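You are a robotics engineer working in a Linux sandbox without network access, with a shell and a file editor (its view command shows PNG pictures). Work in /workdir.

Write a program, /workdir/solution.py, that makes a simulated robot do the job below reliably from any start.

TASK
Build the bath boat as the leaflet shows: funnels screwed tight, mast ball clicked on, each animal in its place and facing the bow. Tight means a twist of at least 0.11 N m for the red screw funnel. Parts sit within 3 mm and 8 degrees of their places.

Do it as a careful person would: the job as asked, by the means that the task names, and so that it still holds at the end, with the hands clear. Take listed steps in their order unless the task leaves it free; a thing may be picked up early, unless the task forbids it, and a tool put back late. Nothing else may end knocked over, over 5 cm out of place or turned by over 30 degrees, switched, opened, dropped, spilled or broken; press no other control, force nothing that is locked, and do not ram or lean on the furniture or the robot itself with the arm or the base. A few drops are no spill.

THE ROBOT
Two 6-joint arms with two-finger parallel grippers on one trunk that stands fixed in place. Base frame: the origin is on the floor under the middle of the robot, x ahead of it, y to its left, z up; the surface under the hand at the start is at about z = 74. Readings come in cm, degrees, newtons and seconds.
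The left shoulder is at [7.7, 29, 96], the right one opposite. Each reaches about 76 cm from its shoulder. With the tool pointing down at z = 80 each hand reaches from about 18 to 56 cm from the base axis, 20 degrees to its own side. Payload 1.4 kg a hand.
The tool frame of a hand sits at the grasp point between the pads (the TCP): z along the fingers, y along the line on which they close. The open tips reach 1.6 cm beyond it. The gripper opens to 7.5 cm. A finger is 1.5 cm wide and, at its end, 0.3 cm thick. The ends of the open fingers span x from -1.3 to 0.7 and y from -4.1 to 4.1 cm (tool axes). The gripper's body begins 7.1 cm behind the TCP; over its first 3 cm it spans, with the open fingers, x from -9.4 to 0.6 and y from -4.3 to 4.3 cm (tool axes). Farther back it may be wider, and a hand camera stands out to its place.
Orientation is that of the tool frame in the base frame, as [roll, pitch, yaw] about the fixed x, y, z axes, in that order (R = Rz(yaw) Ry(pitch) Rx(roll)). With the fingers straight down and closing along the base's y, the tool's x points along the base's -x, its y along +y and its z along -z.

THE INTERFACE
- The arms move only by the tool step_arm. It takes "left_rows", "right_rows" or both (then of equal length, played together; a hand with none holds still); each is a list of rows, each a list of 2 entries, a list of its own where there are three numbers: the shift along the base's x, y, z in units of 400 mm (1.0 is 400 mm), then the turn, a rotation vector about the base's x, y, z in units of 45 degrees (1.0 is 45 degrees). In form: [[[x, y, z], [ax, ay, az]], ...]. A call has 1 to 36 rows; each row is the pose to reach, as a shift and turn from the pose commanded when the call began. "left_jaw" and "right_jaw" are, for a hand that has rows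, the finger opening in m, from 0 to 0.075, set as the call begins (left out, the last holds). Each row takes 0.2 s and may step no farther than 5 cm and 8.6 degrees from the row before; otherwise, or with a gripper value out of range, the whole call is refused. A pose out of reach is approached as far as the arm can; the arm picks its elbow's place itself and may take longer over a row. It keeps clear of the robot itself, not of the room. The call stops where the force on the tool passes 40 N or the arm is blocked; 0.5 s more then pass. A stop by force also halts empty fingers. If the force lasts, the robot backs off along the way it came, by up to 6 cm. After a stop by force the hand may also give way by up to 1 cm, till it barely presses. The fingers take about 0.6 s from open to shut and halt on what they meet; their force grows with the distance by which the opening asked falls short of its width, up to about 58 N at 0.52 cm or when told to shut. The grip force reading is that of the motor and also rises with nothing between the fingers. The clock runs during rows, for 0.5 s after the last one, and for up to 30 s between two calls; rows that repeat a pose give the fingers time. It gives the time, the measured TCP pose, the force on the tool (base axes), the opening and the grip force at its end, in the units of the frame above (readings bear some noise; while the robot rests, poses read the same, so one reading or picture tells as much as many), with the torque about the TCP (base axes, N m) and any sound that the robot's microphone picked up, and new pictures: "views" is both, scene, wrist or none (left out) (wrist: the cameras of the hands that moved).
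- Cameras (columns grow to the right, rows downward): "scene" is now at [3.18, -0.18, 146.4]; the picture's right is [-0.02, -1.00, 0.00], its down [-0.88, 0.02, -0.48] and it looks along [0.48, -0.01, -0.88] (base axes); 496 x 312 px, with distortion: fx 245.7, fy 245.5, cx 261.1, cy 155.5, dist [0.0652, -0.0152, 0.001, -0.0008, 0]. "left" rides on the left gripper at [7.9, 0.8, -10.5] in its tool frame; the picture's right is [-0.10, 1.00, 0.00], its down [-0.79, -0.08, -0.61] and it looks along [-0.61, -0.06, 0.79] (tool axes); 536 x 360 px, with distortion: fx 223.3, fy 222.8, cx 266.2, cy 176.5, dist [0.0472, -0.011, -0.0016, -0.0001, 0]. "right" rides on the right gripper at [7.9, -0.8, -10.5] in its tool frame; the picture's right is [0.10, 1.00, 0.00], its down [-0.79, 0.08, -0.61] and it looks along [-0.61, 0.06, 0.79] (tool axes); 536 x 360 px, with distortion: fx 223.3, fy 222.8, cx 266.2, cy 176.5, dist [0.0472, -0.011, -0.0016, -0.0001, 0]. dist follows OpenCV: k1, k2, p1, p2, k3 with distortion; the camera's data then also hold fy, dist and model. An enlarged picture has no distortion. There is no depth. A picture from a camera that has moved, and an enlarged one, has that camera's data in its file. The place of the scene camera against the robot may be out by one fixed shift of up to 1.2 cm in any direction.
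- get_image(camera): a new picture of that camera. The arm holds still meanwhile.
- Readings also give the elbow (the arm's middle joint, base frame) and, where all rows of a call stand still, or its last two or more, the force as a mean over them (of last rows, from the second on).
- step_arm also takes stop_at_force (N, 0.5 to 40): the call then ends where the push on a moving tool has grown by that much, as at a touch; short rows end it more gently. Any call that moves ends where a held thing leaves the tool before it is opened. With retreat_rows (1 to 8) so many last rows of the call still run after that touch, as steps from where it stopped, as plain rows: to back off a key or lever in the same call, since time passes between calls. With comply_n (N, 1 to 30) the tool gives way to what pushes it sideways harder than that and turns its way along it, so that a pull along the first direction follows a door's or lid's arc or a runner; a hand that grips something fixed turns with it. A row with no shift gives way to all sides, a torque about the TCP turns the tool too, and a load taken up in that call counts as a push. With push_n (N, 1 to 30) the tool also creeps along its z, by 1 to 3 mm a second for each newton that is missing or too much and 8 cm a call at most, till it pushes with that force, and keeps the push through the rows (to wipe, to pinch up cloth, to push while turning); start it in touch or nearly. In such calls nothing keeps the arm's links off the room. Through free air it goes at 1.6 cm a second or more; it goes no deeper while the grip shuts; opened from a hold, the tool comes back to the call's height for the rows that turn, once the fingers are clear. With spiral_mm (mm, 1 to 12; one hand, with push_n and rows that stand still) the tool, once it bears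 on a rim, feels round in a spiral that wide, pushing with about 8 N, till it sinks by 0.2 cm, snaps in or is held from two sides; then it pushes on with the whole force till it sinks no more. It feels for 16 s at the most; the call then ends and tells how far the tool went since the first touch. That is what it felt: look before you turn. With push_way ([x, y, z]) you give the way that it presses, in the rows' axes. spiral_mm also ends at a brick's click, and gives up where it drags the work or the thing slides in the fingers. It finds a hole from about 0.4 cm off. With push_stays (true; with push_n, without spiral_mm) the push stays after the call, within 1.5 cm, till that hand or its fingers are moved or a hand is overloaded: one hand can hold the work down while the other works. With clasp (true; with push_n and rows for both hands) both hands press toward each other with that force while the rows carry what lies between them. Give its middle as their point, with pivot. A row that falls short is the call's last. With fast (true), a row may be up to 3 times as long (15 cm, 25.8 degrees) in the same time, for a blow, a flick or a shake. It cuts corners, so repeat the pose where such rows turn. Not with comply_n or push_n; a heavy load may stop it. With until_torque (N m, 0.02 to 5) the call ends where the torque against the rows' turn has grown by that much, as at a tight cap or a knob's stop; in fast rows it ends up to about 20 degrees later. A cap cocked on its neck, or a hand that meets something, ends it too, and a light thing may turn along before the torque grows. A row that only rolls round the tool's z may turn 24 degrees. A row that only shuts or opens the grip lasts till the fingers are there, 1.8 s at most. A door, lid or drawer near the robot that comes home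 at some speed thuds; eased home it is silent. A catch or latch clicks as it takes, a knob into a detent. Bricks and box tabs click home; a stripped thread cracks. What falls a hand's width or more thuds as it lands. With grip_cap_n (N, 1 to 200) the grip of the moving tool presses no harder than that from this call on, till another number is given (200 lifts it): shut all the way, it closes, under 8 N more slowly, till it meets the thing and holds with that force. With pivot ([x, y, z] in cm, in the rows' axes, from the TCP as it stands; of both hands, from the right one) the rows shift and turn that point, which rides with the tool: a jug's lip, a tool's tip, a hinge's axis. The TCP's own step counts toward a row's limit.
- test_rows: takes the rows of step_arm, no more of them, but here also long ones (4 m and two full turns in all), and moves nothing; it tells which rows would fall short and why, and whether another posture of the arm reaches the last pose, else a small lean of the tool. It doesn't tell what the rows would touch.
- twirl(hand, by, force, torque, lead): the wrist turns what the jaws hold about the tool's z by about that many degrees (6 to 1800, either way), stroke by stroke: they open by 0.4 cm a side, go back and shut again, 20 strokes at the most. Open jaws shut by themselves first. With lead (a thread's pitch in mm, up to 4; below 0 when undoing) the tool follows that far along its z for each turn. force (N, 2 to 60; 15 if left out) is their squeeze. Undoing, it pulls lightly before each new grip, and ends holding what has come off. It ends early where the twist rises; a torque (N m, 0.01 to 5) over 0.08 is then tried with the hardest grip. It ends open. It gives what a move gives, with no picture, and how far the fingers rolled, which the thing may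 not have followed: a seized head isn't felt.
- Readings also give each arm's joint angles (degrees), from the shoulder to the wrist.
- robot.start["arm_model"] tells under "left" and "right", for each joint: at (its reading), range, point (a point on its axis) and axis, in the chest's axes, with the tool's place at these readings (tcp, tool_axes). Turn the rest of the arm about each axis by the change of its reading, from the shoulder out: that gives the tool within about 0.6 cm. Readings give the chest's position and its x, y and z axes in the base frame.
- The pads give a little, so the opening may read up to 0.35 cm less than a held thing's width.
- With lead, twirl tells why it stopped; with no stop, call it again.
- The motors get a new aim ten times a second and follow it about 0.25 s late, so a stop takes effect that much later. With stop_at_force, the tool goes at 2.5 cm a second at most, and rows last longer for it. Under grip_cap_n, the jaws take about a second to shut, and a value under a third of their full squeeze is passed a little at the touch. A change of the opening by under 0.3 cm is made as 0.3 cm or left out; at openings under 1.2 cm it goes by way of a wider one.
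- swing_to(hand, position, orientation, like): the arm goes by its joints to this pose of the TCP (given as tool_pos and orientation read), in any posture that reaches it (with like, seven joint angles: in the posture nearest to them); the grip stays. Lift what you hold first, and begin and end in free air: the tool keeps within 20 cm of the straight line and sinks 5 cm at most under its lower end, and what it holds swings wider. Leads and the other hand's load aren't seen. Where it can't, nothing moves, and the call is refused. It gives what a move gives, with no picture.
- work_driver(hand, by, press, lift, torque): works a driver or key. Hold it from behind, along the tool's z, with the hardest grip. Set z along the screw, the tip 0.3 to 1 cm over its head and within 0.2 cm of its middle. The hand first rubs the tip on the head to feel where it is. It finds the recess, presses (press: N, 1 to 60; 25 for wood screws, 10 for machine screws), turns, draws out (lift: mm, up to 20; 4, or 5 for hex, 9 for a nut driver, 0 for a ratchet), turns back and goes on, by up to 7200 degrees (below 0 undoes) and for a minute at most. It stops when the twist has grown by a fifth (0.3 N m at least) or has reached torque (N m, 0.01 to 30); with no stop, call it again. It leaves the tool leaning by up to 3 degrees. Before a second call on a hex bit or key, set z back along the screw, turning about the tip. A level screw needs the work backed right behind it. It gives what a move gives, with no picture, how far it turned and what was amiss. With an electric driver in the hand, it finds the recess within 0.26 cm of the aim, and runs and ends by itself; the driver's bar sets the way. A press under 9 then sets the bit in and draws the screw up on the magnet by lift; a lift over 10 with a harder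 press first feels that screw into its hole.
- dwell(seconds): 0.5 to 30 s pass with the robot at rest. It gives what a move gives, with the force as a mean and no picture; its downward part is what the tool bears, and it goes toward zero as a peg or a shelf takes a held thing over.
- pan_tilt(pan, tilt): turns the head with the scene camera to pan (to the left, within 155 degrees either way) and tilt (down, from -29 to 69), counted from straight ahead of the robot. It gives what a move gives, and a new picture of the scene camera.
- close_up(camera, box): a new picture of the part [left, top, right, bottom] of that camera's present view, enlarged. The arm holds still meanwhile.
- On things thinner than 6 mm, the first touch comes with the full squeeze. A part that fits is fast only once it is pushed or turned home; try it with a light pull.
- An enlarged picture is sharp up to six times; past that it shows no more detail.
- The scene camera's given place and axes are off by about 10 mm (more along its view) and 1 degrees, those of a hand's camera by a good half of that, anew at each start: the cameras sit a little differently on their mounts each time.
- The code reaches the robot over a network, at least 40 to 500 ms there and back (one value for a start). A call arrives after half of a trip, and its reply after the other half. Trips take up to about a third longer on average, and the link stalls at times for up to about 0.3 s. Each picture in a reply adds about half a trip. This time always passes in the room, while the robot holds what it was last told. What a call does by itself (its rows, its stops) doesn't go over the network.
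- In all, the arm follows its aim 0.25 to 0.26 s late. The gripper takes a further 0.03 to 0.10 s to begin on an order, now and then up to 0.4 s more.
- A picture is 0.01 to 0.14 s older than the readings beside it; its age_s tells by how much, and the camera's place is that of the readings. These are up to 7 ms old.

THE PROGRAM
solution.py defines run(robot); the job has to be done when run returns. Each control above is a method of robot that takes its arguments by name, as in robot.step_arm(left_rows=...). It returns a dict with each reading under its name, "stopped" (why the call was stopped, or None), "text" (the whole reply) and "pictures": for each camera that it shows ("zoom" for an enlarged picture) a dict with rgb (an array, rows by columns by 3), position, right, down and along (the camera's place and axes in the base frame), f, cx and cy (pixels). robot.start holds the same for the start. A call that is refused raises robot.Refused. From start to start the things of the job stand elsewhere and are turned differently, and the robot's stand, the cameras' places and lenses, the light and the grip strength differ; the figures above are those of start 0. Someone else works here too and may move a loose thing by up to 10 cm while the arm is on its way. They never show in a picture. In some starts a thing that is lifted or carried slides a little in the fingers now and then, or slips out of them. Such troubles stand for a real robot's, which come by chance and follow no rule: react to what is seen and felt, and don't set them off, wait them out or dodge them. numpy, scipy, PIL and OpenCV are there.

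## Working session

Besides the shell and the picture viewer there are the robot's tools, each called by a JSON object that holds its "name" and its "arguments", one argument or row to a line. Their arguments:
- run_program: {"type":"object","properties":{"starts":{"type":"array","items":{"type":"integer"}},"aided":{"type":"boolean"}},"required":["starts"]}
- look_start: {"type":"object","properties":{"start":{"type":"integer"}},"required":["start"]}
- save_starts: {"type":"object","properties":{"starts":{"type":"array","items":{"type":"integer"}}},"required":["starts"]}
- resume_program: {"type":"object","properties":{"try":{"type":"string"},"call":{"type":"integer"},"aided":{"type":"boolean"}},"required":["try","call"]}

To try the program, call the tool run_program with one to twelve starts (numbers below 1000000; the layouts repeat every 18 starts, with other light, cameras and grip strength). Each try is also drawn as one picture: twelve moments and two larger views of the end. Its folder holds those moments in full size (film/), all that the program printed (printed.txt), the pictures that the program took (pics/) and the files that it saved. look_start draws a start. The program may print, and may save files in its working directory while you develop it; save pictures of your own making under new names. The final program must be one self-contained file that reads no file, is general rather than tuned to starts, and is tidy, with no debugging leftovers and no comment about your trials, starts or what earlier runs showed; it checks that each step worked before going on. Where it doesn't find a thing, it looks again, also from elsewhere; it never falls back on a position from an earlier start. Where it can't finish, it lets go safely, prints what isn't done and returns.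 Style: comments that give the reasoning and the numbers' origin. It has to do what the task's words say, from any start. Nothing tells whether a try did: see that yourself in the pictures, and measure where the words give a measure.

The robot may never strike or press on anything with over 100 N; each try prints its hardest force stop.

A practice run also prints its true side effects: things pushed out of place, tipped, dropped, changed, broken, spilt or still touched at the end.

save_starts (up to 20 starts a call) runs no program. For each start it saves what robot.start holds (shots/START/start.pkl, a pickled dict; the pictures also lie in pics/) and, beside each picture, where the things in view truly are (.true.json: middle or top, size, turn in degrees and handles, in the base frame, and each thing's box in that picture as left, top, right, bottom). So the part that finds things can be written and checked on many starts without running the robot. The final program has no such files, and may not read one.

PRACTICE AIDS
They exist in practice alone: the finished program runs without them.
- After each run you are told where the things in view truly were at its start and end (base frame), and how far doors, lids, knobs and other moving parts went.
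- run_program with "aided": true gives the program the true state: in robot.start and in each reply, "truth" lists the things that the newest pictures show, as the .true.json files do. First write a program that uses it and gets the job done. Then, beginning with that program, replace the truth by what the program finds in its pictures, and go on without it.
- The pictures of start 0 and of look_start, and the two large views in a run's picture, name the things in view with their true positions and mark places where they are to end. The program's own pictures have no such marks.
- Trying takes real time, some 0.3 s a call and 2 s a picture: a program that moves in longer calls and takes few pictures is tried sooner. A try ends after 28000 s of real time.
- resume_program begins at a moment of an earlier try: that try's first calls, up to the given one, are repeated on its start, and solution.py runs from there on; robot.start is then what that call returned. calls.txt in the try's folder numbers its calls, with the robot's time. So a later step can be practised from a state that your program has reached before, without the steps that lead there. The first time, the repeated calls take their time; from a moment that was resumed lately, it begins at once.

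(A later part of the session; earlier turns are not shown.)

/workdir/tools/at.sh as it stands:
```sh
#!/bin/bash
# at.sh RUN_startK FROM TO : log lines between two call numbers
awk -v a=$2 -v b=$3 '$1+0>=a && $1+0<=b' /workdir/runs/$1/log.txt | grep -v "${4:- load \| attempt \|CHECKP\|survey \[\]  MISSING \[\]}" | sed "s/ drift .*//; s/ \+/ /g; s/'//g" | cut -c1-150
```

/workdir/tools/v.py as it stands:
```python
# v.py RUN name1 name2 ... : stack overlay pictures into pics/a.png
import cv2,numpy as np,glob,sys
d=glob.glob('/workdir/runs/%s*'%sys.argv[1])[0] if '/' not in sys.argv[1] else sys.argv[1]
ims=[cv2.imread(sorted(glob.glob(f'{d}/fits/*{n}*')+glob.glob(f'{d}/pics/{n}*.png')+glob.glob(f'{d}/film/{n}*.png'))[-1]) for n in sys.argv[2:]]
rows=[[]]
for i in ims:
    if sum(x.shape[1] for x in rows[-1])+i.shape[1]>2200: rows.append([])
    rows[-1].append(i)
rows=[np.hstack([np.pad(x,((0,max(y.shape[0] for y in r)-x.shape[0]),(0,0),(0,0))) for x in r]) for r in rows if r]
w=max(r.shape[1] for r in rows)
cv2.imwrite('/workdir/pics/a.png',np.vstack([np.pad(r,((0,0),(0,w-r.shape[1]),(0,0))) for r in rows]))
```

{"name": "run_program", "arguments": {
  "starts": [7,25,79,61,133,151]
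}}

```text
start 7: the program ran to its end; ended at 265 s after 207 calls; force stops 0; side effects: none; picture: runs/034_start7/film.png
truly, at the start (base frame, cm): blue boat hull middle [54.1, 4.8, 80.1], turned -90.0 degrees; steel ballast bar middle [38.0, 29.5, 74.8], turned -2.0 degrees; red paddle wheel middle [33.1, 39.3, 76.1], turned -7.0 degrees; cream boat deck middle [37.3, 5.0, 75.4], turned -90.0 degrees; white boat cabin middle [52.7, 30.1, 76.0], turned 138.0 degrees; green cabin roof middle [56.2, 56.1, 74.5], turned 72.0 degrees; brown boat mast middle [47.2, -28.7, 80.3], turned -119.0 degrees; striped lifebuoy middle [40.4, -18.1, 74.6], turned 140.0 degrees; striped lifebuoy middle [71.3, 4.6, 74.6], turned 93.0 degrees; yellow pennant middle [71.0, -14.1, 75.5], turned 78.0 degrees; giraffe body middle [46.8, -20.7, 77.4], turned 146.0 degrees; giraffe head middle [68.7, -35.6, 75.8], turned 81.0 degrees; lion body middle [40.5, -26.7, 76.3], turned -21.0 degrees; lion head middle [57.0, -24.8, 75.8], turned -137.0 degrees; fox body middle [50.3, -34.6, 76.3], turned -19.0 degrees; fox head middle [31.6, -26.4, 75.7], turned -147.0 degrees
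truly, at the end (base frame, cm): blue boat hull middle [33.9, -0.9, 80.1], turned -90.0 degrees; steel ballast bar middle [38.0, 29.5, 74.8], turned -2.0 degrees; cream boat deck middle [34.0, -3.1, 79.9], turned -89.0 degrees; white boat cabin middle [52.7, 30.1, 76.0], turned 138.0 degrees; green cabin roof middle [56.2, 56.1, 74.5], turned 72.0 degrees; brown boat mast middle [47.2, -28.7, 80.3], turned -119.0 degrees; striped lifebuoy middle [40.4, -18.1, 74.6], turned 140.0 degrees; striped lifebuoy middle [71.3, 4.6, 74.6], turned 93.0 degrees; yellow pennant middle [71.0, -14.1, 75.5], turned 78.0 degrees; giraffe body middle [46.8, -20.7, 77.4], turned 146.0 degrees; giraffe head middle [68.7, -35.6, 75.8], turned 81.0 degrees; lion body middle [40.5, -26.7, 76.3], turned -21.0 degrees; lion head middle [57.0, -24.8, 75.8], turned -137.0 degrees; fox body middle [50.3, -34.6, 76.3], turned -19.0 degrees; fox head middle [31.6, -26.4, 75.7], turned -147.0 degrees; red screw funnel middle [57.6, 12.2, 75.8], turned -149.0 degrees
<run_path>.Trouble: the funnel isn't where it was

start 25: the program ran to its end; ended at 375 s after 252 calls; force stops 0; side effects: none; picture: runs/034_start25/film.png
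truly, at the start (base frame, cm): blue boat hull middle [54.1, 4.8, 80.1], turned -90.0 degrees; steel ballast bar middle [38.0, 29.5, 74.8], turned -2.0 degrees; red paddle wheel middle [33.1, 39.3, 76.1], turned -7.0 degrees; cream boat deck middle [37.3, 5.0, 75.4], turned -90.0 degrees; white boat cabin middle [52.7, 30.1, 76.0], turned 138.0 degrees; green cabin roof middle [56.2, 56.1, 74.5], turned 72.0 degrees; brown boat mast middle [47.2, -28.7, 80.3], turned -119.0 degrees; striped lifebuoy middle [40.4, -18.1, 74.6], turned 140.0 degrees; striped lifebuoy middle [71.3, 4.6, 74.6], turned 93.0 degrees; yellow pennant middle [71.0, -14.1, 75.5], turned 78.0 degrees; giraffe body middle [46.8, -20.7, 77.4], turned 146.0 degrees; giraffe head middle [68.7, -35.6, 75.8], turned 81.0 degrees; lion body middle [40.5, -26.7, 76.3], turned -21.0 degrees; fox body middle [50.3, -34.6, 76.3], turned -19.0 degrees; fox head middle [31.6, -26.4, 75.7], turned -147.0 degrees; red screw funnel middle [64.6, 8.8, 75.8], turned -140.0 degrees
truly, at the end (base frame, cm): blue boat hull middle [33.6, -0.5, 80.1], turned -90.0 degrees; steel ballast bar middle [38.0, 29.5, 74.8], turned -2.0 degrees; red paddle wheel middle [33.1, 39.3, 76.1], turned -7.0 degrees; cream boat deck middle [33.6, -2.8, 79.9], turned -90.0 degrees; white boat cabin middle [52.7, 30.1, 76.0], turned 138.0 degrees; green cabin roof middle [56.2, 56.1, 74.5], turned 72.0 degrees; brown boat mast middle [47.2, -28.7, 80.3], turned -119.0 degrees; striped lifebuoy middle [40.4, -18.1, 74.6], turned 140.0 degrees; striped lifebuoy middle [72.9, 4.3, 74.6], turned 132.0 degrees; yellow pennant middle [71.0, -14.1, 75.5], turned 78.0 degrees; giraffe body middle [46.8, -20.7, 77.4], turned 146.0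 degrees; giraffe head middle [68.7, -35.6, 75.8], turned 81.0 degrees; lion body middle [40.5, -26.7, 76.3], turned -21.0 degrees; lion head middle [57.0, -24.8, 75.8], turned -137.0 degrees; fox head middle [31.6, -26.4, 75.7], turned -147.0 degrees; red screw funnel middle [37.6, 20.9, 75.8], turned -141.0 degrees
TROUBLE grip the fingers missed the buoy

start 79: the program ran to its end; ended at 181 s after 139 calls; force stops 0; side effects: boat deck on the floor; picture: runs/034_start79/film.png
truly, at the start (base frame, cm): blue boat hull middle [54.1, 4.8, 80.1], turned -90.0 degrees; steel ballast bar middle [38.0, 29.5, 74.8], turned -2.0 degrees; red paddle wheel middle [33.1, 39.3, 76.1], turned -7.0 degrees; cream boat deck middle [37.3, 5.0, 75.4], turned -90.0 degrees; white boat cabin middle [52.7, 30.1, 76.0], turned 138.0 degrees; green cabin roof middle [56.2, 56.1, 74.5], turned 72.0 degrees; brown boat mast middle [47.2, -28.7, 80.3], turned -119.0 degrees; striped lifebuoy middle [40.4, -18.1, 74.6], turned 140.0 degrees; striped lifebuoy middle [71.3, 4.6, 74.6], turned 93.0 degrees; yellow pennant middle [71.0, -14.1, 75.5], turned 78.0 degrees; giraffe body middle [46.8, -20.7, 77.4], turned 146.0 degrees; giraffe head middle [68.7, -35.6, 75.8], turned 81.0 degrees; lion body middle [40.5, -26.7, 76.3], turned -21.0 degrees; lion head middle [57.0, -24.8, 75.8], turned -137.0 degrees; fox body middle [50.3, -34.6, 76.3], turned -19.0 degrees; fox head middle [31.6, -26.4, 75.7], turned -147.0 degrees
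truly, at the end (base frame, cm): blue boat hull middle [54.1, 4.8, 80.1], turned -90.0 degrees; steel ballast bar middle [38.0, 29.5, 74.8], turned -2.0 degrees; red paddle wheel middle [33.1, 39.3, 76.1], turned -7.0 degrees; cream boat deck middle [30.7, 4.4, 7.8], turned -100.0 degrees; white boat cabin middle [52.7, 30.1, 76.0], turned 138.0 degrees; green cabin roof middle [56.2, 56.1, 74.5], turned 72.0 degrees; brown boat mast middle [47.2, -28.7, 80.3], turned -119.0 degrees; striped lifebuoy middle [40.4, -18.1, 74.6], turned 140.0 degrees; striped lifebuoy middle [71.3, 4.6, 74.6], turned 93.0 degrees; yellow pennant middle [71.0, -14.1, 75.5], turned 78.0 degrees; giraffe body middle [46.8, -20.7, 77.4], turned 146.0 degrees; giraffe head middle [68.7, -35.6, 75.8], turned 81.0 degrees; lion body middle [40.5, -26.7, 76.3], turned -21.0 degrees; lion head middle [57.0, -24.8, 75.8], turned -137.0 degrees; fox body middle [50.3, -34.6, 76.3], turned -19.0 degrees; red screw funnel middle [53.5, 40.4, 75.8], turned 42.0 degrees
<run_path>.Stopped: the right arm stopped short (stopped in row 8 (right hand): the held thing left the tool; the commanded pose is now the measured o

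start 61: the program ran to its end; ended at 361 s after 261 calls; force stops 0; side effects: none; picture: runs/034_start61/film.png
truly, at the start (base frame, cm): blue boat hull middle [54.1, 4.8, 80.1], turned -90.0 degrees; steel ballast bar middle [38.0, 29.5, 74.8], turned -2.0 degrees; red paddle wheel middle [33.1, 39.3, 76.1], turned -7.0 degrees; cream boat deck middle [37.3, 5.0, 75.4], turned -90.0 degrees; white boat cabin middle [52.7, 30.1, 76.0], turned 138.0 degrees; green cabin roof middle [56.2, 56.1, 74.5], turned 72.0 degrees; brown boat mast middle [47.2, -28.7, 80.3], turned -119.0 degrees; striped lifebuoy middle [40.4, -18.1, 74.6], turned 140.0 degrees; striped lifebuoy middle [71.3, 4.6, 74.6], turned 93.0 degrees; yellow pennant middle [71.0, -14.1, 75.5], turned 78.0 degrees; giraffe body middle [46.8, -20.7, 77.4], turned 146.0 degrees; giraffe head middle [68.7, -35.6, 75.8], turned 81.0 degrees; lion body middle [40.5, -26.7, 76.3], turned -21.0 degrees; lion head middle [57.0, -24.8, 75.8], turned -137.0 degrees; fox body middle [50.3, -34.6, 76.3], turned -19.0 degrees; fox head middle [31.6, -26.4, 75.7], turned -147.0 degrees
truly, at the end (base frame, cm): blue boat hull middle [34.5, -1.6, 80.1], turned -90.0 degrees; steel ballast bar middle [38.0, 29.5, 74.8], turned -2.0 degrees; cream boat deck middle [34.5, -3.9, 79.9], turned -90.0 degrees; green cabin roof middle [56.2, 56.1, 74.5], turned 72.0 degrees; brown boat mast middle [47.2, -28.7, 80.3], turned -119.0 degrees; striped lifebuoy middle [40.4, -18.1, 74.6], turned 140.0 degrees; striped lifebuoy middle [67.3, 5.8, 74.6], turned 100.0 degrees; yellow pennant middle [71.0, -14.1, 75.5], turned 78.0 degrees; giraffe body middle [46.8, -20.7, 77.4], turned 146.0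 degrees; giraffe head middle [68.7, -35.6, 75.8], turned 81.0 degrees; lion body middle [40.5, -26.7, 76.3], turned -21.0 degrees; lion head middle [57.0, -24.8, 75.8], turned -137.0 degrees; fox body middle [50.3, -34.6, 76.3], turned -19.0 degrees; fox head middle [31.6, -26.4, 75.7], turned -147.0 degrees; red screw funnel middle [38.2, 20.5, 75.8], turned -140.0 degrees; boat leaflet middle [85.5, 32.7, 87.3], turned -95.0 degrees
TROUBLE drag the buoy isn't where it was

start 133: the program ran to its end; ended at 356 s after 261 calls; force stops 0; side effects: boat buoy1 is still touched; picture: runs/034_start133/film.png
truly, at the start (base frame, cm): blue boat hull middle [54.1, 4.8, 80.1], turned -90.0 degrees; steel ballast bar middle [38.0, 29.5, 74.8], turned -2.0 degrees; red paddle wheel middle [33.1, 39.3, 76.1], turned -7.0 degrees; cream boat deck middle [37.3, 5.0, 75.4], turned -90.0 degrees; white boat cabin middle [52.7, 30.1, 76.0], turned 138.0 degrees; green cabin roof middle [56.2, 56.1, 74.5], turned 72.0 degrees; brown boat mast middle [47.2, -28.7, 80.3], turned -119.0 degrees; striped lifebuoy middle [40.4, -18.1, 74.6], turned 140.0 degrees; striped lifebuoy middle [71.3, 4.6, 74.6], turned 93.0 degrees; yellow pennant middle [71.0, -14.1, 75.5], turned 78.0 degrees; giraffe body middle [46.8, -20.7, 77.4], turned 146.0 degrees; giraffe head middle [68.7, -35.6, 75.8], turned 81.0 degrees; lion body middle [40.5, -26.7, 76.3], turned -21.0 degrees; lion head middle [57.0, -24.8, 75.8], turned -137.0 degrees; fox body middle [50.3, -34.6, 76.3], turned -19.0 degrees; fox head middle [31.6, -26.4, 75.7], turned -147.0 degrees
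truly, at the end (base frame, cm): blue boat hull middle [34.0, -1.0, 80.1], turned -90.0 degrees; steel ballast bar middle [38.0, 29.5, 74.8], turned -2.0 degrees; cream boat deck middle [34.1, -3.3, 79.9], turned -90.0 degrees; green cabin roof middle [56.2, 56.1, 74.5], turned 72.0 degrees; brown boat mast middle [47.2, -28.7, 80.3], turned -119.0 degrees; striped lifebuoy middle [40.4, -18.1, 74.6], turned 140.0 degrees; striped lifebuoy middle [67.3, 5.7, 76.5], turned 93.0 degrees; yellow pennant middle [71.0, -14.1, 75.5], turned 78.0 degrees; giraffe body middle [46.8, -20.7, 77.4], turned 146.0 degrees; giraffe head middle [68.7, -35.6, 75.8], turned 81.0 degrees; lion body middle [40.5, -26.7, 76.3], turned -21.0 degrees; lion head middle [57.0, -24.8, 75.8], turned -137.0 degrees; fox body middle [50.3, -34.6, 76.3], turned -19.0 degrees; fox head middle [31.6, -26.4, 75.7], turned -147.0 degrees; red screw funnel middle [37.4, 20.7, 75.8], turned -141.0 degrees; boat leaflet middle [85.5, 32.7, 87.3], turned -95.0 degrees
OK drag

start 151: the program ran to its end; ended at 391 s after 269 calls; force stops 0; side effects: none; picture: runs/034_start151/film.png
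truly, at the start (base frame, cm): blue boat hull middle [54.1, 4.8, 80.1], turned -90.0 degrees; steel ballast bar middle [38.0, 29.5, 74.8], turned -2.0 degrees; red paddle wheel middle [33.1, 39.3, 76.1], turned -7.0 degrees; cream boat deck middle [37.3, 5.0, 75.4], turned -90.0 degrees; white boat cabin middle [52.7, 30.1, 76.0], turned 138.0 degrees; green cabin roof middle [56.2, 56.1, 74.5], turned 72.0 degrees; brown boat mast middle [47.2, -28.7, 80.3], turned -119.0 degrees; striped lifebuoy middle [40.4, -18.1, 74.6], turned 140.0 degrees; striped lifebuoy middle [71.3, 4.6, 74.6], turned 93.0 degrees; yellow pennant middle [71.0, -14.1, 75.5], turned 78.0 degrees; giraffe body middle [46.8, -20.7, 77.4], turned 146.0 degrees; giraffe head middle [68.7, -35.6, 75.8], turned 81.0 degrees; lion body middle [40.5, -26.7, 76.3], turned -21.0 degrees; lion head middle [57.0, -24.8, 75.8], turned -137.0 degrees; fox body middle [50.3, -34.6, 76.3], turned -19.0 degrees; fox head middle [31.6, -26.4, 75.7], turned -147.0 degrees
truly, at the end (base frame, cm): blue boat hull middle [33.9, -0.5, 80.1], turned -90.0 degrees; steel ballast bar middle [38.0, 29.5, 74.8], turned -2.0 degrees; red paddle wheel middle [33.1, 39.3, 76.1], turned -7.0 degrees; cream boat deck middle [33.9, -2.7, 79.9], turned -90.0 degrees; white boat cabin middle [52.7, 30.1, 76.0], turned 138.0 degrees; brown boat mast middle [47.2, -28.7, 80.3], turned -119.0 degrees; striped lifebuoy middle [40.4, -18.1, 74.6], turned 140.0 degrees; striped lifebuoy middle [47.2, 21.0, 74.6], turned 100.0 degrees; yellow pennant middle [71.0, -14.1, 75.5], turned 78.0 degrees; giraffe body middle [46.8, -20.7, 77.4], turned 146.0 degrees; giraffe head middle [68.7, -35.6, 75.8], turned 81.0 degrees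; lion body middle [40.5, -26.7, 76.3], turned -21.0 degrees; lion head middle [57.0, -24.8, 75.8], turned -137.0 degrees; fox body middle [50.3, -34.6, 76.3], turned -19.0 degrees; fox head middle [31.6, -26.4, 75.7], turned -147.0 degrees; red screw funnel middle [37.4, 20.9, 75.8], turned -140.0 degrees
OK drag
```

```bash
cd /workdir && tools/at.sh 034_start79 125 145; ls runs/034_start79 runs/034_start79/film; tail -12 runs/034_start79/calls.txt | cut -c1-250
```

```text
 127 140 survey [] buoy 0.68 MISSING []
 131 169 refind deck 0.81 [0.02 0.06 0. ] [-0. 0. 0.] 0.01
 134 175 come down deck [ 0.07 -0.1 -0.02]
 135 177 grip deck right 0.04 tilt 0.01 miss [-0.1 0.07 -0.02] width 0.45 0.43 [ 59. 60. 48. 72. 0. -34.]
 139 181 REPLY heard: thud
 139 181 STOPPED stopped in row 8 (right hand): the held thing left the tool; the commanded pose is now the measured one
 139 181 Traceback (most recent call last):
 139 181 end, real 155 s
runs/034_start79:
calls.txt
film
film.png
fits
log.txt
pics
printed.txt
snaps.pkl
solution.py

runs/034_start79/film:
00_0s.png
01_9s.png
02_25s.png
03_38s.png
04_55s.png
05_69s.png
06_91s.png
07_104s.png
08_124s.png
09_140s.png
10_165s.png
11_181s.png
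128 165.0 s step_arm
129 166.5 s step_arm
130 168.8 s step_arm
131 168.9 s close_up
132 171.4 s step_arm
133 172.4 s step_arm
134 174.7 s step_arm
135 176.6 s step_arm
136 178.4 s step_arm
137 178.6 s get_image
138 178.9 s close_up
139 181.4 s step_arm
```

View /workdir/runs/034_start79/film.png

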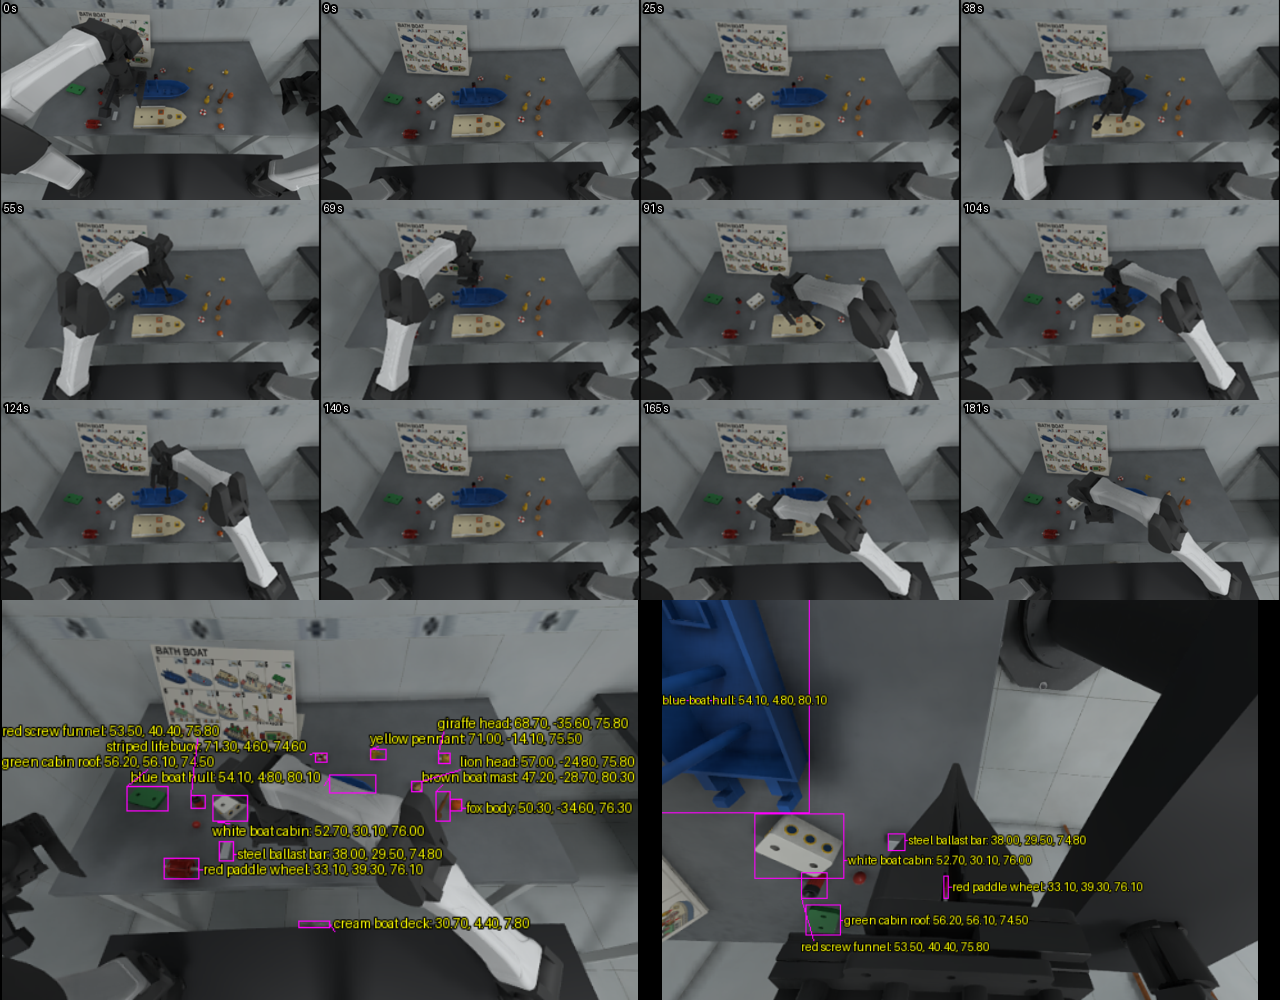

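```bash
cd /workdir && grep -n " 13[5-9] " runs/034_start79/log.txt | cut -c1-200; ls runs/034_start79/pics | tail -8; ls runs/034_start79/fits | tail -5; cat runs/034_start79/printed.txt | tail -5; grep -l "left the tool" runs/0{27,29,30,31,32,34}_*/log.txt | wc -l; grep -B3 "left the tool" runs/0{27,29,30,31,32}_*/log.txt | grep -E "left the tool| grip " | grep -v TROUBLE | cut -c1-170
```

```text
15: 135  177 grip deck right 0.04 tilt 0.01 miss [-0.1   0.07 -0.02] width 0.45 0.43 [ 59.  60.  48.  72.   0. -34.]
16: 138  178 load deck 0.80 [ 0.05  0.01 -0.04] [-0.2  0.1  0. ]
17: 139  181   REPLY heard: thud
18: 139  181   STOPPED stopped in row 8 (right hand): the held thing left the tool; the commanded pose is now the measured one
19: 139  181 Traceback (most recent call last):
41: 139  181 end, real 155 s
150_zoom.json
150_zoom.png
155_zoom.json
155_zoom.png
162_right.json
162_right.png
163_zoom.json
163_zoom.png
0044_mount0.62.jpg
0073_mount0.70.jpg
0094_head.jpg
<run_path>.Stopped: the right arm stopped short (stopped in row 8 (right hand): the held thing left the tool; the commanded pose is now the measured o
5
runs/027_start27/log.txt-1071 1998 grip ball right 0.81 tilt 10.00 miss [-0.23  0.14 -0.47] width 2.15 1.86 [17. 67. 36. 71.  0. -0.]
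runs/027_start27/log.txt:1072 2000   STOPPED stopped in row 3 (right hand): the held thing left the tool; the commanded pose is now the measured one
runs/031_start44/log.txt- 187  266 grip wheel left 3.55 tilt 0.01 miss [ 0.02  0.04 -0.06] width 5.00 4.92 [  3.  14. 126.  43.  -0. -52.]
runs/031_start44/log.txt: 192  272   STOPPED stopped in row 6 (left hand): the held thing left the tool; the commanded pose is now the measured one
runs/031_start45/log.txt- 222  317 grip ballast right 2.70 tilt 0.00 miss [-0.08  0.04 -0.3 ] width 5.00 4.94 [ 55.  65.  39.  80.  -0. -56.]
runs/031_start45/log.txt: 227  321   STOPPED stopped in row 5 (right hand): the held thing left the tool; the commanded pose is now the measured one
runs/031_start47/log.txt- 362  565 grip roof left 1.33 tilt 9.99 miss [-0.04 -0.02 -0.  ] width 5.80 5.73 [-18.  48.  73.  48.   2.   1.]
runs/031_start47/log.txt: 367  571   STOPPED stopped in row 6 (left hand): the held thing left the tool; the commanded pose is now the measured one
runs/031_start47/log.txt: 960 1734   STOPPED stopped in row 6 (right hand): the held thing left the tool; the commanded pose is now the measured one
runs/031_start47/log.txt: 961 1735   STOPPED stopped in row 1 (right hand): the held thing left the tool; the commanded pose is now the measured onegrep: runs/030_*/log.txt: No such file or directory
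grep: runs/030_*/log.txt: No such file or directory
```

```bash
cd /workdir && grep -h "grip deck" runs/0{29,31,32}_*/log.txt | awk '{print $5,$6,$8,$(NF-5),$(NF-4),$(NF-3),$(NF-2),$(NF-1),$NF}' | head -50; tools/at.sh 034_start61 240 262; tools/at.sh 034_start133 240 262;  tools/at.sh 034_start25 235 262
```

```text
right 0.06 0.00 52. 36. 93. 49. -1. -46.]
right 0.17 0.00 36. 64. 41. 74. -1. -54.]
right 0.10 0.00 43. 48. 72. 62. -1. -56.]
right 0.19 0.01 28. 66. 38. 79. -1. -64.]
right 0.03 0.00 59. 58. 52. 65. -2. -31.]
right 0.04 0.00 56. 60. 48. 75. -1. -35.]
right 0.26 9.98 36. 63. 41. 73. -9. -51.]
right 0.04 0.01 58. 60. 48. 72. 0. -34.]
right 0.06 0.02 [-16. 49. 70. 61. 0. 27.]
right 0.07 0.00 45. 43. 80. 54. -0. -47.]
right 0.20 0.02 27. 58. 51. 68. -0. -67.]
right 0.04 0.00 53. 49. 69. 61. 1. -36.]
right 0.13 0.01 37. 65. 38. 77. 1. -54.]
right 0.01 0.00 62. 53. 60. 60. -2. -14.]
right 0.25 0.01 32. 63. 40. 70. -2. -85.]
right 0.05 0.01 56. 60. 48. 73. -0. -39.]
right 0.13 0.04 32. 66. 36. 79. -0. -58.]
right 0.09 0.01 46. 41. 85. 56. -1. -53.]
right 0.45 10.00 [22. 62. 42. 76. 9. 80.]
right 0.06 0.01 51. 39. 87. 53. -2. -43.]
right 0.08 0.03 34. 64. 40. 76. -2. -40.]
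right 0.08 0.01 58. 33. 100. 51. 1. -50.]
right 0.43 9.99 [25. 63. 41. 79. 11. 79.]
right 0.21 0.01 51. 39. 89. 55. 3. -39.]
right 0.19 0.03 32. 62. 45. 75. 3. -73.]
right 0.10 0.26 53. 38. 77. 67. 2. -26.]
left 0.44 12.19 [-63. 58. 44. 89. -7. 30.]
right 1.96 20.07 45. 48. 60. 57. -8. -31.]
right 3.31 9.93 43. 46. 62. 67. -4. -45.]
right 0.15 0.01 53. 36. 93. 49. -1. -46.]
right 0.19 0.02 37. 63. 43. 73. -1. -54.]
left 0.10 0.30 [-55. 46. 64. 70. 2. 32.]
left 0.33 11.72 [-59. 55. 50. 85. -4. 28.]
right 2.28 20.05 41. 50. 56. 58. -15. -44.]
right 2.94 10.15 42. 45. 65. 62. -8. -48.]
right 0.40 10.00 39. 43. 80. 54. -9. -60.]
right 0.29 9.98 28. 64. 40. 73. -9. -64.]
right 0.11 0.16 52. 59. 40. 84. -1. -27.]
left 0.42 12.16 [-55. 56. 47. 85. -4. 34.]
right 2.37 19.82 51. 40. 75. 48. -5. -15.]
right 3.12 9.84 47. 37. 79. 59. -7. -44.]
right 0.77 20.00 54. 42. 81. 35. -13. -34.]
left 0.08 0.01 [-34. 58. 51. 68. 3. 39.]
right 0.19 9.99 54. 51. 64. 60. -7. -37.]
left 0.37 10.03 [-38. 63. 39. 73. 9. 69.]
left 0.80 12.47 [-59. 33. 89. 58. -13. 87.]
right 0.15 0.00 53. 47. 73. 60. -2. -43.]
right 0.15 0.02 37. 61. 45. 73. -1. -56.]
right 0.04 0.00 59. 60. 48. 72. 0. -34.]
right 0.05 0.02 [-14. 48. 72. 61. 0. 14.]
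 240 330 twoview buoy [-0.23 0.14 0. ] hand [-0.15 0.08 -0.15] 0.62
 240 330 draw costs left 5.61 (np.int64(23), np.int64(15))
 244 338 come down buoy [-0.05 0.01 0.3 ]
 245 341 come down buoy [-0.14 -0.09 -0.48]
 246 343 come down buoy [-0.03 0.06 0.08]
 248 343 peek tip in part axes [-0.74 -0.16 0.92] opening 0.0 [-22.5 84.1 18.6 24.7 -6.3 -7.9] [-8.8, 4.4, 3.4]
 251 344 peek tip in part axes [-0.89 -0.07 0.83] opening 0.0 [-22.4 84.3 17.8 25.8 -6.4 -7.9] [-6.6, 3.5, 3.6]
 254 349 peek tip in part axes [-0.32 0.05 0.95] opening 0.0 [-22.9 70.5 47.5 8.8 -7. -8.3] [7.6, -2.9, 0.8]
 260 361 refind buoy 0.35 [ 0.24 -0.07 0. ] [-0. -0. 0.] 0.00
 260 361 TROUBLE the buoy isnt where it was
 261 361 after tip in part axes [-0.12 -0.02 3.53] opening 5.12 [-22.8 69.1 41.5 18.8 -6.6 -8.4] [7.7, -1.7, -0.2]
 261 361 end, real 287 s
 240 329 peek tip in part axes [-0.74 -0.16 1.07] opening 0.0 [-22.5 83.2 20.1 23.9 -6.5 -8.4] [-2.6, 2.2, 1.5]
 243 330 peek tip in part axes [-0.83 -0.14 0.97] opening 0.0 [-22.5 83.5 19.5 24.7 -6.4 -8.2] [-7.6, 1.8, 5.3]
 246 335 peek tip in part axes [-0.34 0.13 1.02] opening 0.0 [-23. 69.9 49. 7.3 -7.4 -8.7] [7.6, -3.7, 0.2]
 252 346 refind buoy 0.43 [0.05 0.1 0. ] [-0. -0. 0.] 0.01
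 255 352 come down buoy [ 0.01 0.03 -0.04]
 256 354 grip buoy left 1.76 tilt 54.00 miss [-0.03 -0.03 -0.03] width 3.75 3.58 [-23. 73. 42. 15. -7. -8.]
 261 356 end, real 292 s
 237 362 come down buoy [ 0.15 -0.09 0.18]
 239 362 peek tip in part axes [-0.78 -0.06 0.01] opening 5.12 [-22.6 85.2 16.3 27.6 -6.9 -8.5] [-2.7, 2.2, 0.9]
 242 364 close tip in part axes [-0.72 0.1 -0.01] opening 4.13 [-22.4 85.1 16.9 26.9 -6.9 -8.5] [-8.7, 3.5, 0.8]
 245 367 close tip in part axes [-0.73 0.07 0.03] opening 3.74 [-22.5 85.6 15.5 28. -6.9 -8.5] [-3.1, 0.8, 0.4]
 248 369 close tip in part axes [-0.82 0.04 0.04] opening 3.04 [-22.5 84.5 17.9 26.5 -6.8 -8.4] [-1.0, -0.2, -1.0]
 249 372 grip buoy left 8.62 tilt 54.01 miss [ 0.24 0.14 -0.06] width 3.75 0.00 [-22. 85. 16. 28. -7. -8.]
 250 374 TROUBLE the fingers missed the buoy
 252 374 after tip in part axes [-0.81 0.03 0.11] opening 5.15 [-22.5 84.9 16.8 27.5 -6.9 -8.5] [-0.1, 0.2, -0.5]
 252 374 end, real 287 s
```

```bash
cd /workdir && python tools/v.py runs/034_start25 0239_peek 0245_close 0248_close; cp pics/a.png pics/b.png; python tools/v.py runs/034_start61 0248_peek 0254_peek 0261_after; grep -h "obs \|twoview\|refind buoy" runs/034_start{25,61,133,151}/log.txt | cut -c1-150
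```

```text
 227  345 refind buoy 0.59 [ 0.26 -0.28 -0.  ] [-0. -0.  0.] 0.01
 230  355 obs [ 0.03 -0.25  0.31] [-0.6  0.  -0.5] 0.49
 234  355 twoview buoy [-0.11 -0.04  0.  ] hand [-0.16 -0.06 -0.13] 0.64
 233  323 refind buoy 0.57 [ 0.8  -0.41 -0.  ] [-0.  0.  0.] 0.00
 236  330 obs [ 0.17 -0.78  0.25] [ 0.3  0.7 -1.6] 0.37
 240  330 twoview buoy [-0.23  0.14  0.  ] hand [-0.15  0.08 -0.15] 0.62
 260  361 refind buoy 0.35 [ 0.24 -0.07  0.  ] [-0. -0.  0.] 0.00
 227  314 refind buoy 0.46 [ 0.67 -0.22 -0.  ] [0. 0. 0.] 0.00
 230  321 obs [ 0.19 -0.62  0.22] [ 0.1  0.3 -0.8] 0.42
 234  321 twoview buoy [-0.43  0.1  -0.  ] hand [-0.15 -0.05 -0.17] 0.58
 252  346 refind buoy 0.43 [0.05 0.1  0.  ] [-0. -0.  0.] 0.01
 225  325 refind buoy 0.55 [ 0.23 -0.18 -0.  ] [-0. -0. -0.] 0.00
 228  335 obs [ 0.1  -0.17  0.06] [-0.1 -0.1 -0.2] 0.66
 232  335 twoview buoy [ 0.09  0.31 -0.  ] hand [ 0.04  0.21 -0.04] 0.55
 250  364 refind buoy 0.61 [-0.17  0.21 -0.  ] [-0. -0.  0.] 0.01
```

View /workdir/pics/b.png

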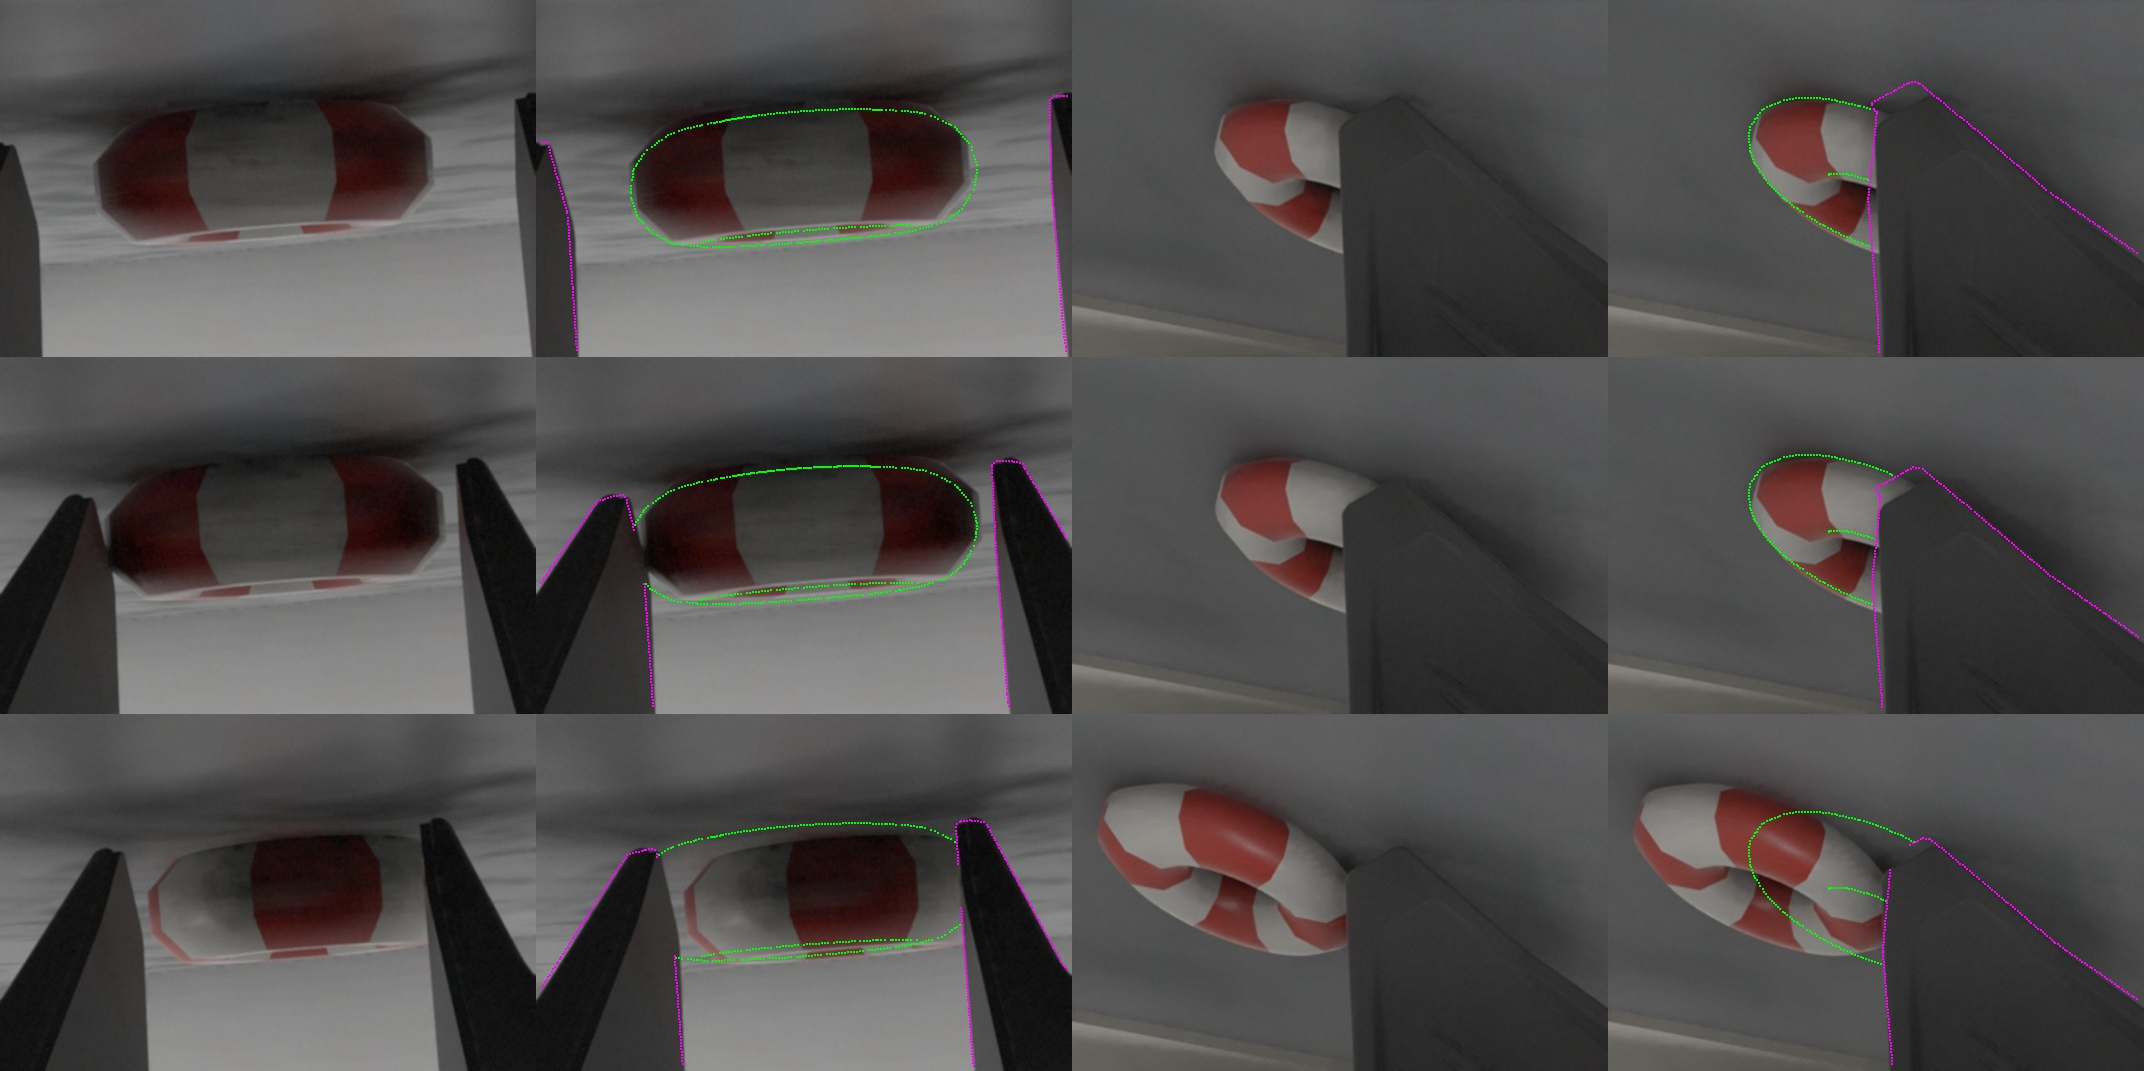

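View /workdir/pics/a.png

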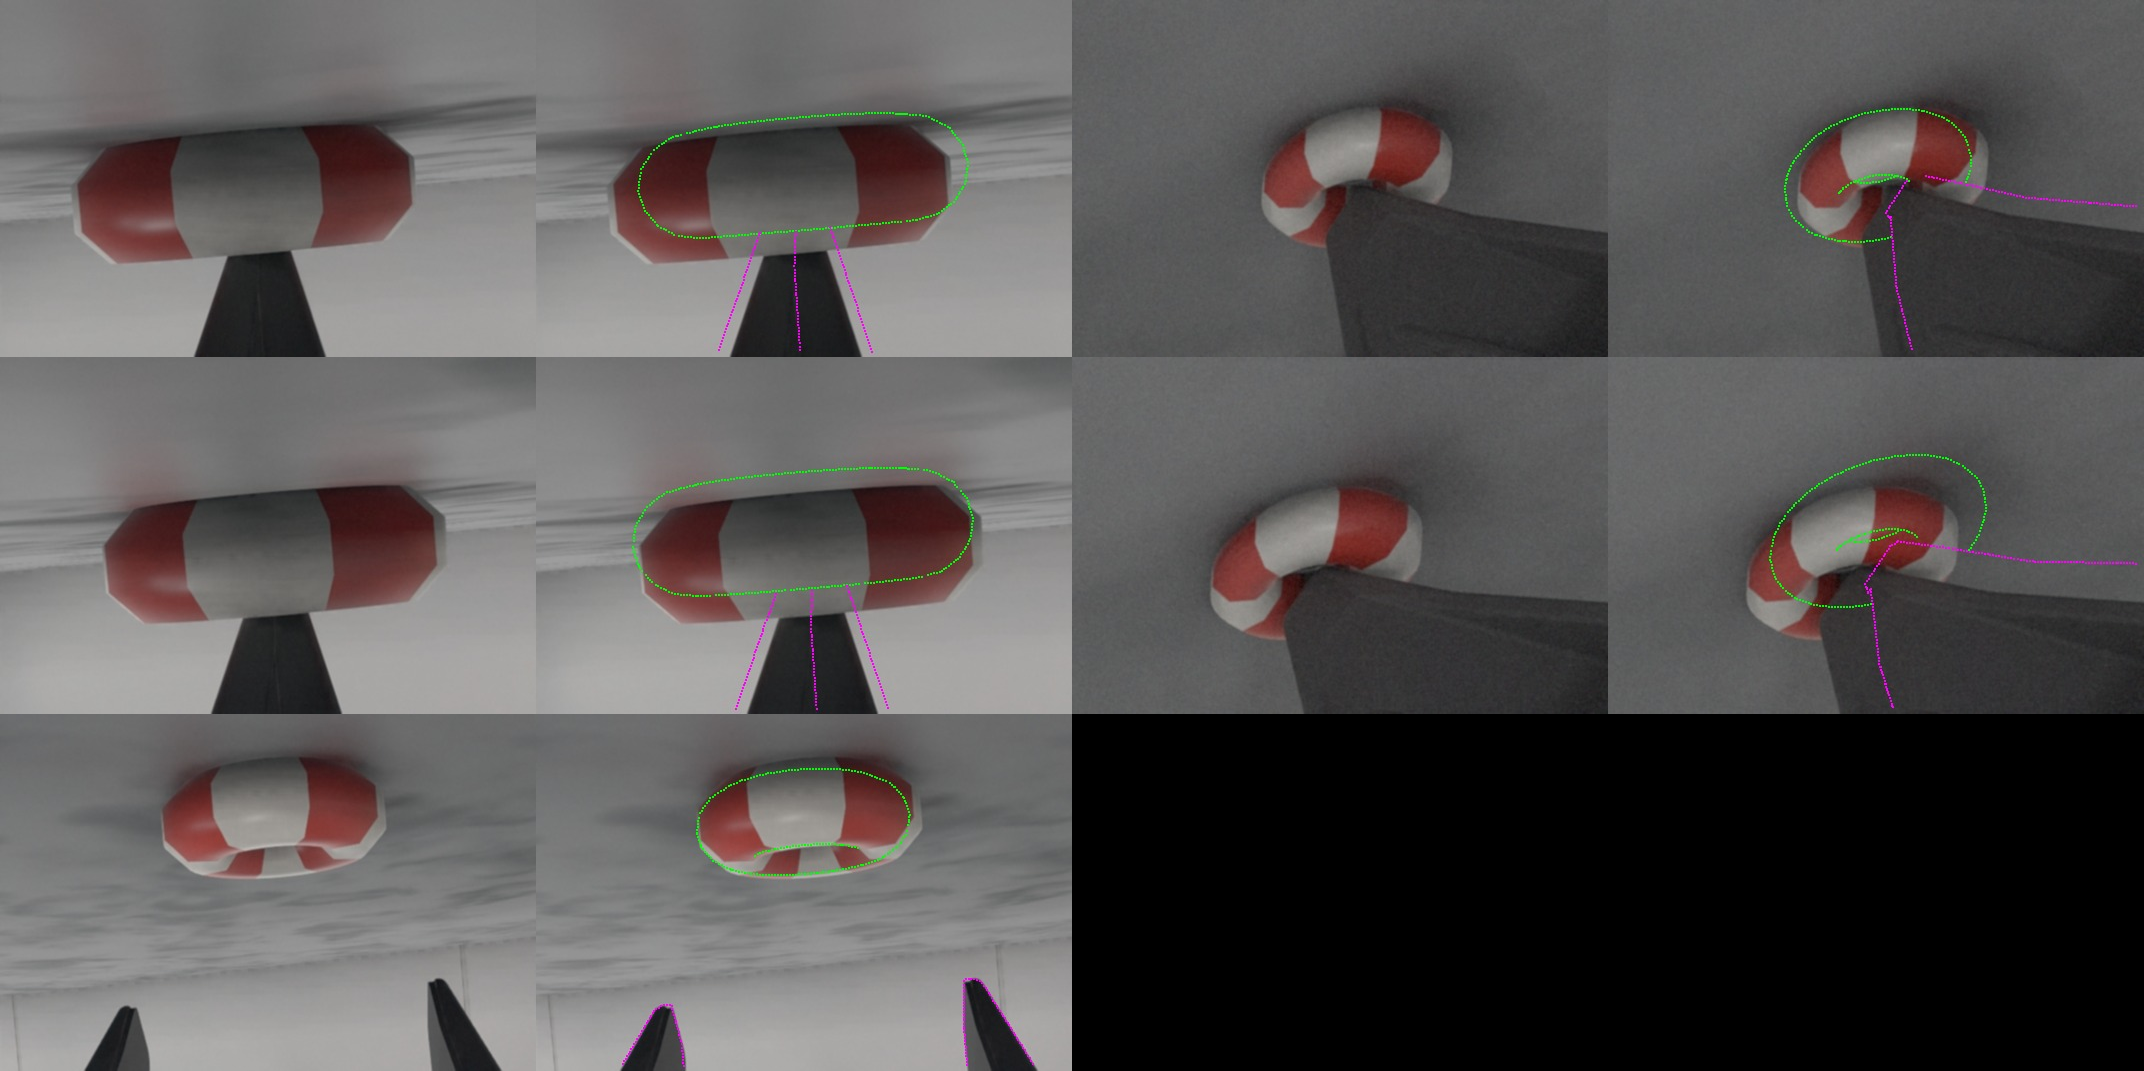

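```bash
cd /workdir && sed -n 1,113p src/20_mesh.py | grep -n "def \|class " ; sed -n '/def ring/,/return/p;/def lathe/,/return/p' src/20_mesh.py; cat tools/t48.py; cat tools/lib.py | head -20
```

```text
15:def circle(r, x=0.0, y=0.0, n=32):
20:def rectangle(dx, dy, x=0.0, y=0.0, radius=0.0):
29:def level(outline, z):
33:class Shape:
37:    def __init__(self):
46:    def _add(self, vertices, triangles, face_paint, edges, normals, paints, sharp):
57:    def loft(self, rings, paint, T=None, creases=True):
85:    def lathe(self, profile, paint, T=None, n=32, creases=True):
89:    def ring(self, profile, paint, T=None, creases=True):
97:    def prism(self, outline, bottom, top, paint, T=None):
100:    def ball(self, centre, r, paint, n=12):
104:    def mark(self, outline, z, inside, outside, T=None, filled=False):
    def lathe(self, profile, paint, T=None, n=32, creases=True):
        """A body of revolution from (radius, height) pairs."""
        return self.loft([level(circle(max(r, 1e-3), n=n), z) for r, z in profile], paint, T, creases)
    def ring(self, profile, paint, T=None, creases=True):
        """A body of revolution with a hole: the profile is a closed loop."""
        first, n = len(self.triangles), 32
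        self.lathe(list(profile) + [profile[0]], paint, T, n, creases)
        lids = first + len(profile) * n + np.arange(2 * n)
        self.triangles, self.face_paint = np.delete(self.triangles, lids, 0), np.delete(self.face_paint, lids)
        return self
from replay import *
import lib
from lib import overlay
F=lib.Fit; n=[0]
class G(F):
    def __init__(s,*a): F.__init__(s,*a); n[0]+=1; overlay(s,'r%d'%n[0])
lib.Fit=G
d='/workdir/runs/032_start79'
st=[s for s in snaps(d) if s['what']=='refind' and 985<s['n']<994][0]
B,a,k=bench(d,st); arm,p=a; print(p.T[:3,3],arm.errors[8:11],B.deck.T[:3,3],B.first_seen[0][:3,3],[q.T[:3,3] for q in B.parts if q.name in('pennant','giraffe head')])
B.refind(*a); print(p.T[:3,3],arm.drift,arm.camera.T[:3,3],arm.hand.T[:3,3])
import sys,pickle,json,time,glob,os
os.environ.setdefault('OPENBLAS_NUM_THREADS','1')
sys.path.insert(0,'/workdir/tools')
from sheet import sheet
for f in sorted(glob.glob('/workdir/src/[0-9][0-9]_*.py')): exec(compile(open(f).read(),f,'exec'))
np.set_printoptions(precision=2,suppress=True,linewidth=170)
def read(r,s):
    a,b,c=r[s+'_orientation']; return pose(r[s+'_tool_pos'],about('z',c)@about('y',b)@about('x',a))
def truth(n):
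    th={}
    for c in ['scene','left','right']:
        for t in json.load(open(f'/workdir/shots/{n}/pics/000_{c}.true.json'))['things']: th[(t['name'],tuple(t['centre']))]=t
    return list(th.values())
NAMES={'blue boat hull':'hull','steel ballast bar':'ballast','red paddle wheel':'wheel','cream boat deck':'deck','white boat cabin':'cabin','green cabin roof':'roof','brown boat mast':'mast','striped lifebuoy':'buoy','yellow pennant':'pennant','red screw funnel':'funnel','red mast ball':'ball'}
OFFS={'hull':-2.25,'pennant':-1.4,'fox head':.5,'giraffe head':.4,'lion head':.15}
def true_pose(t):
    n=NAMES.get(t['name'],t['name']); return n,upright(t['centre'][0],t['centre'][1],74,t['yaw'])@pose((-OFFS.get(n,0),0,0))
def draw(pic,outlines,zoom=1,gamma=.7):
    im=(255*(np.clip(pic.rgb,0,255)/255)**gamma).astype(np.uint8)
    if zoom!=1: im=cv2.resize(im,None,fx=zoom,fy=zoom,interpolation=cv2.INTER_CUBIC)
```

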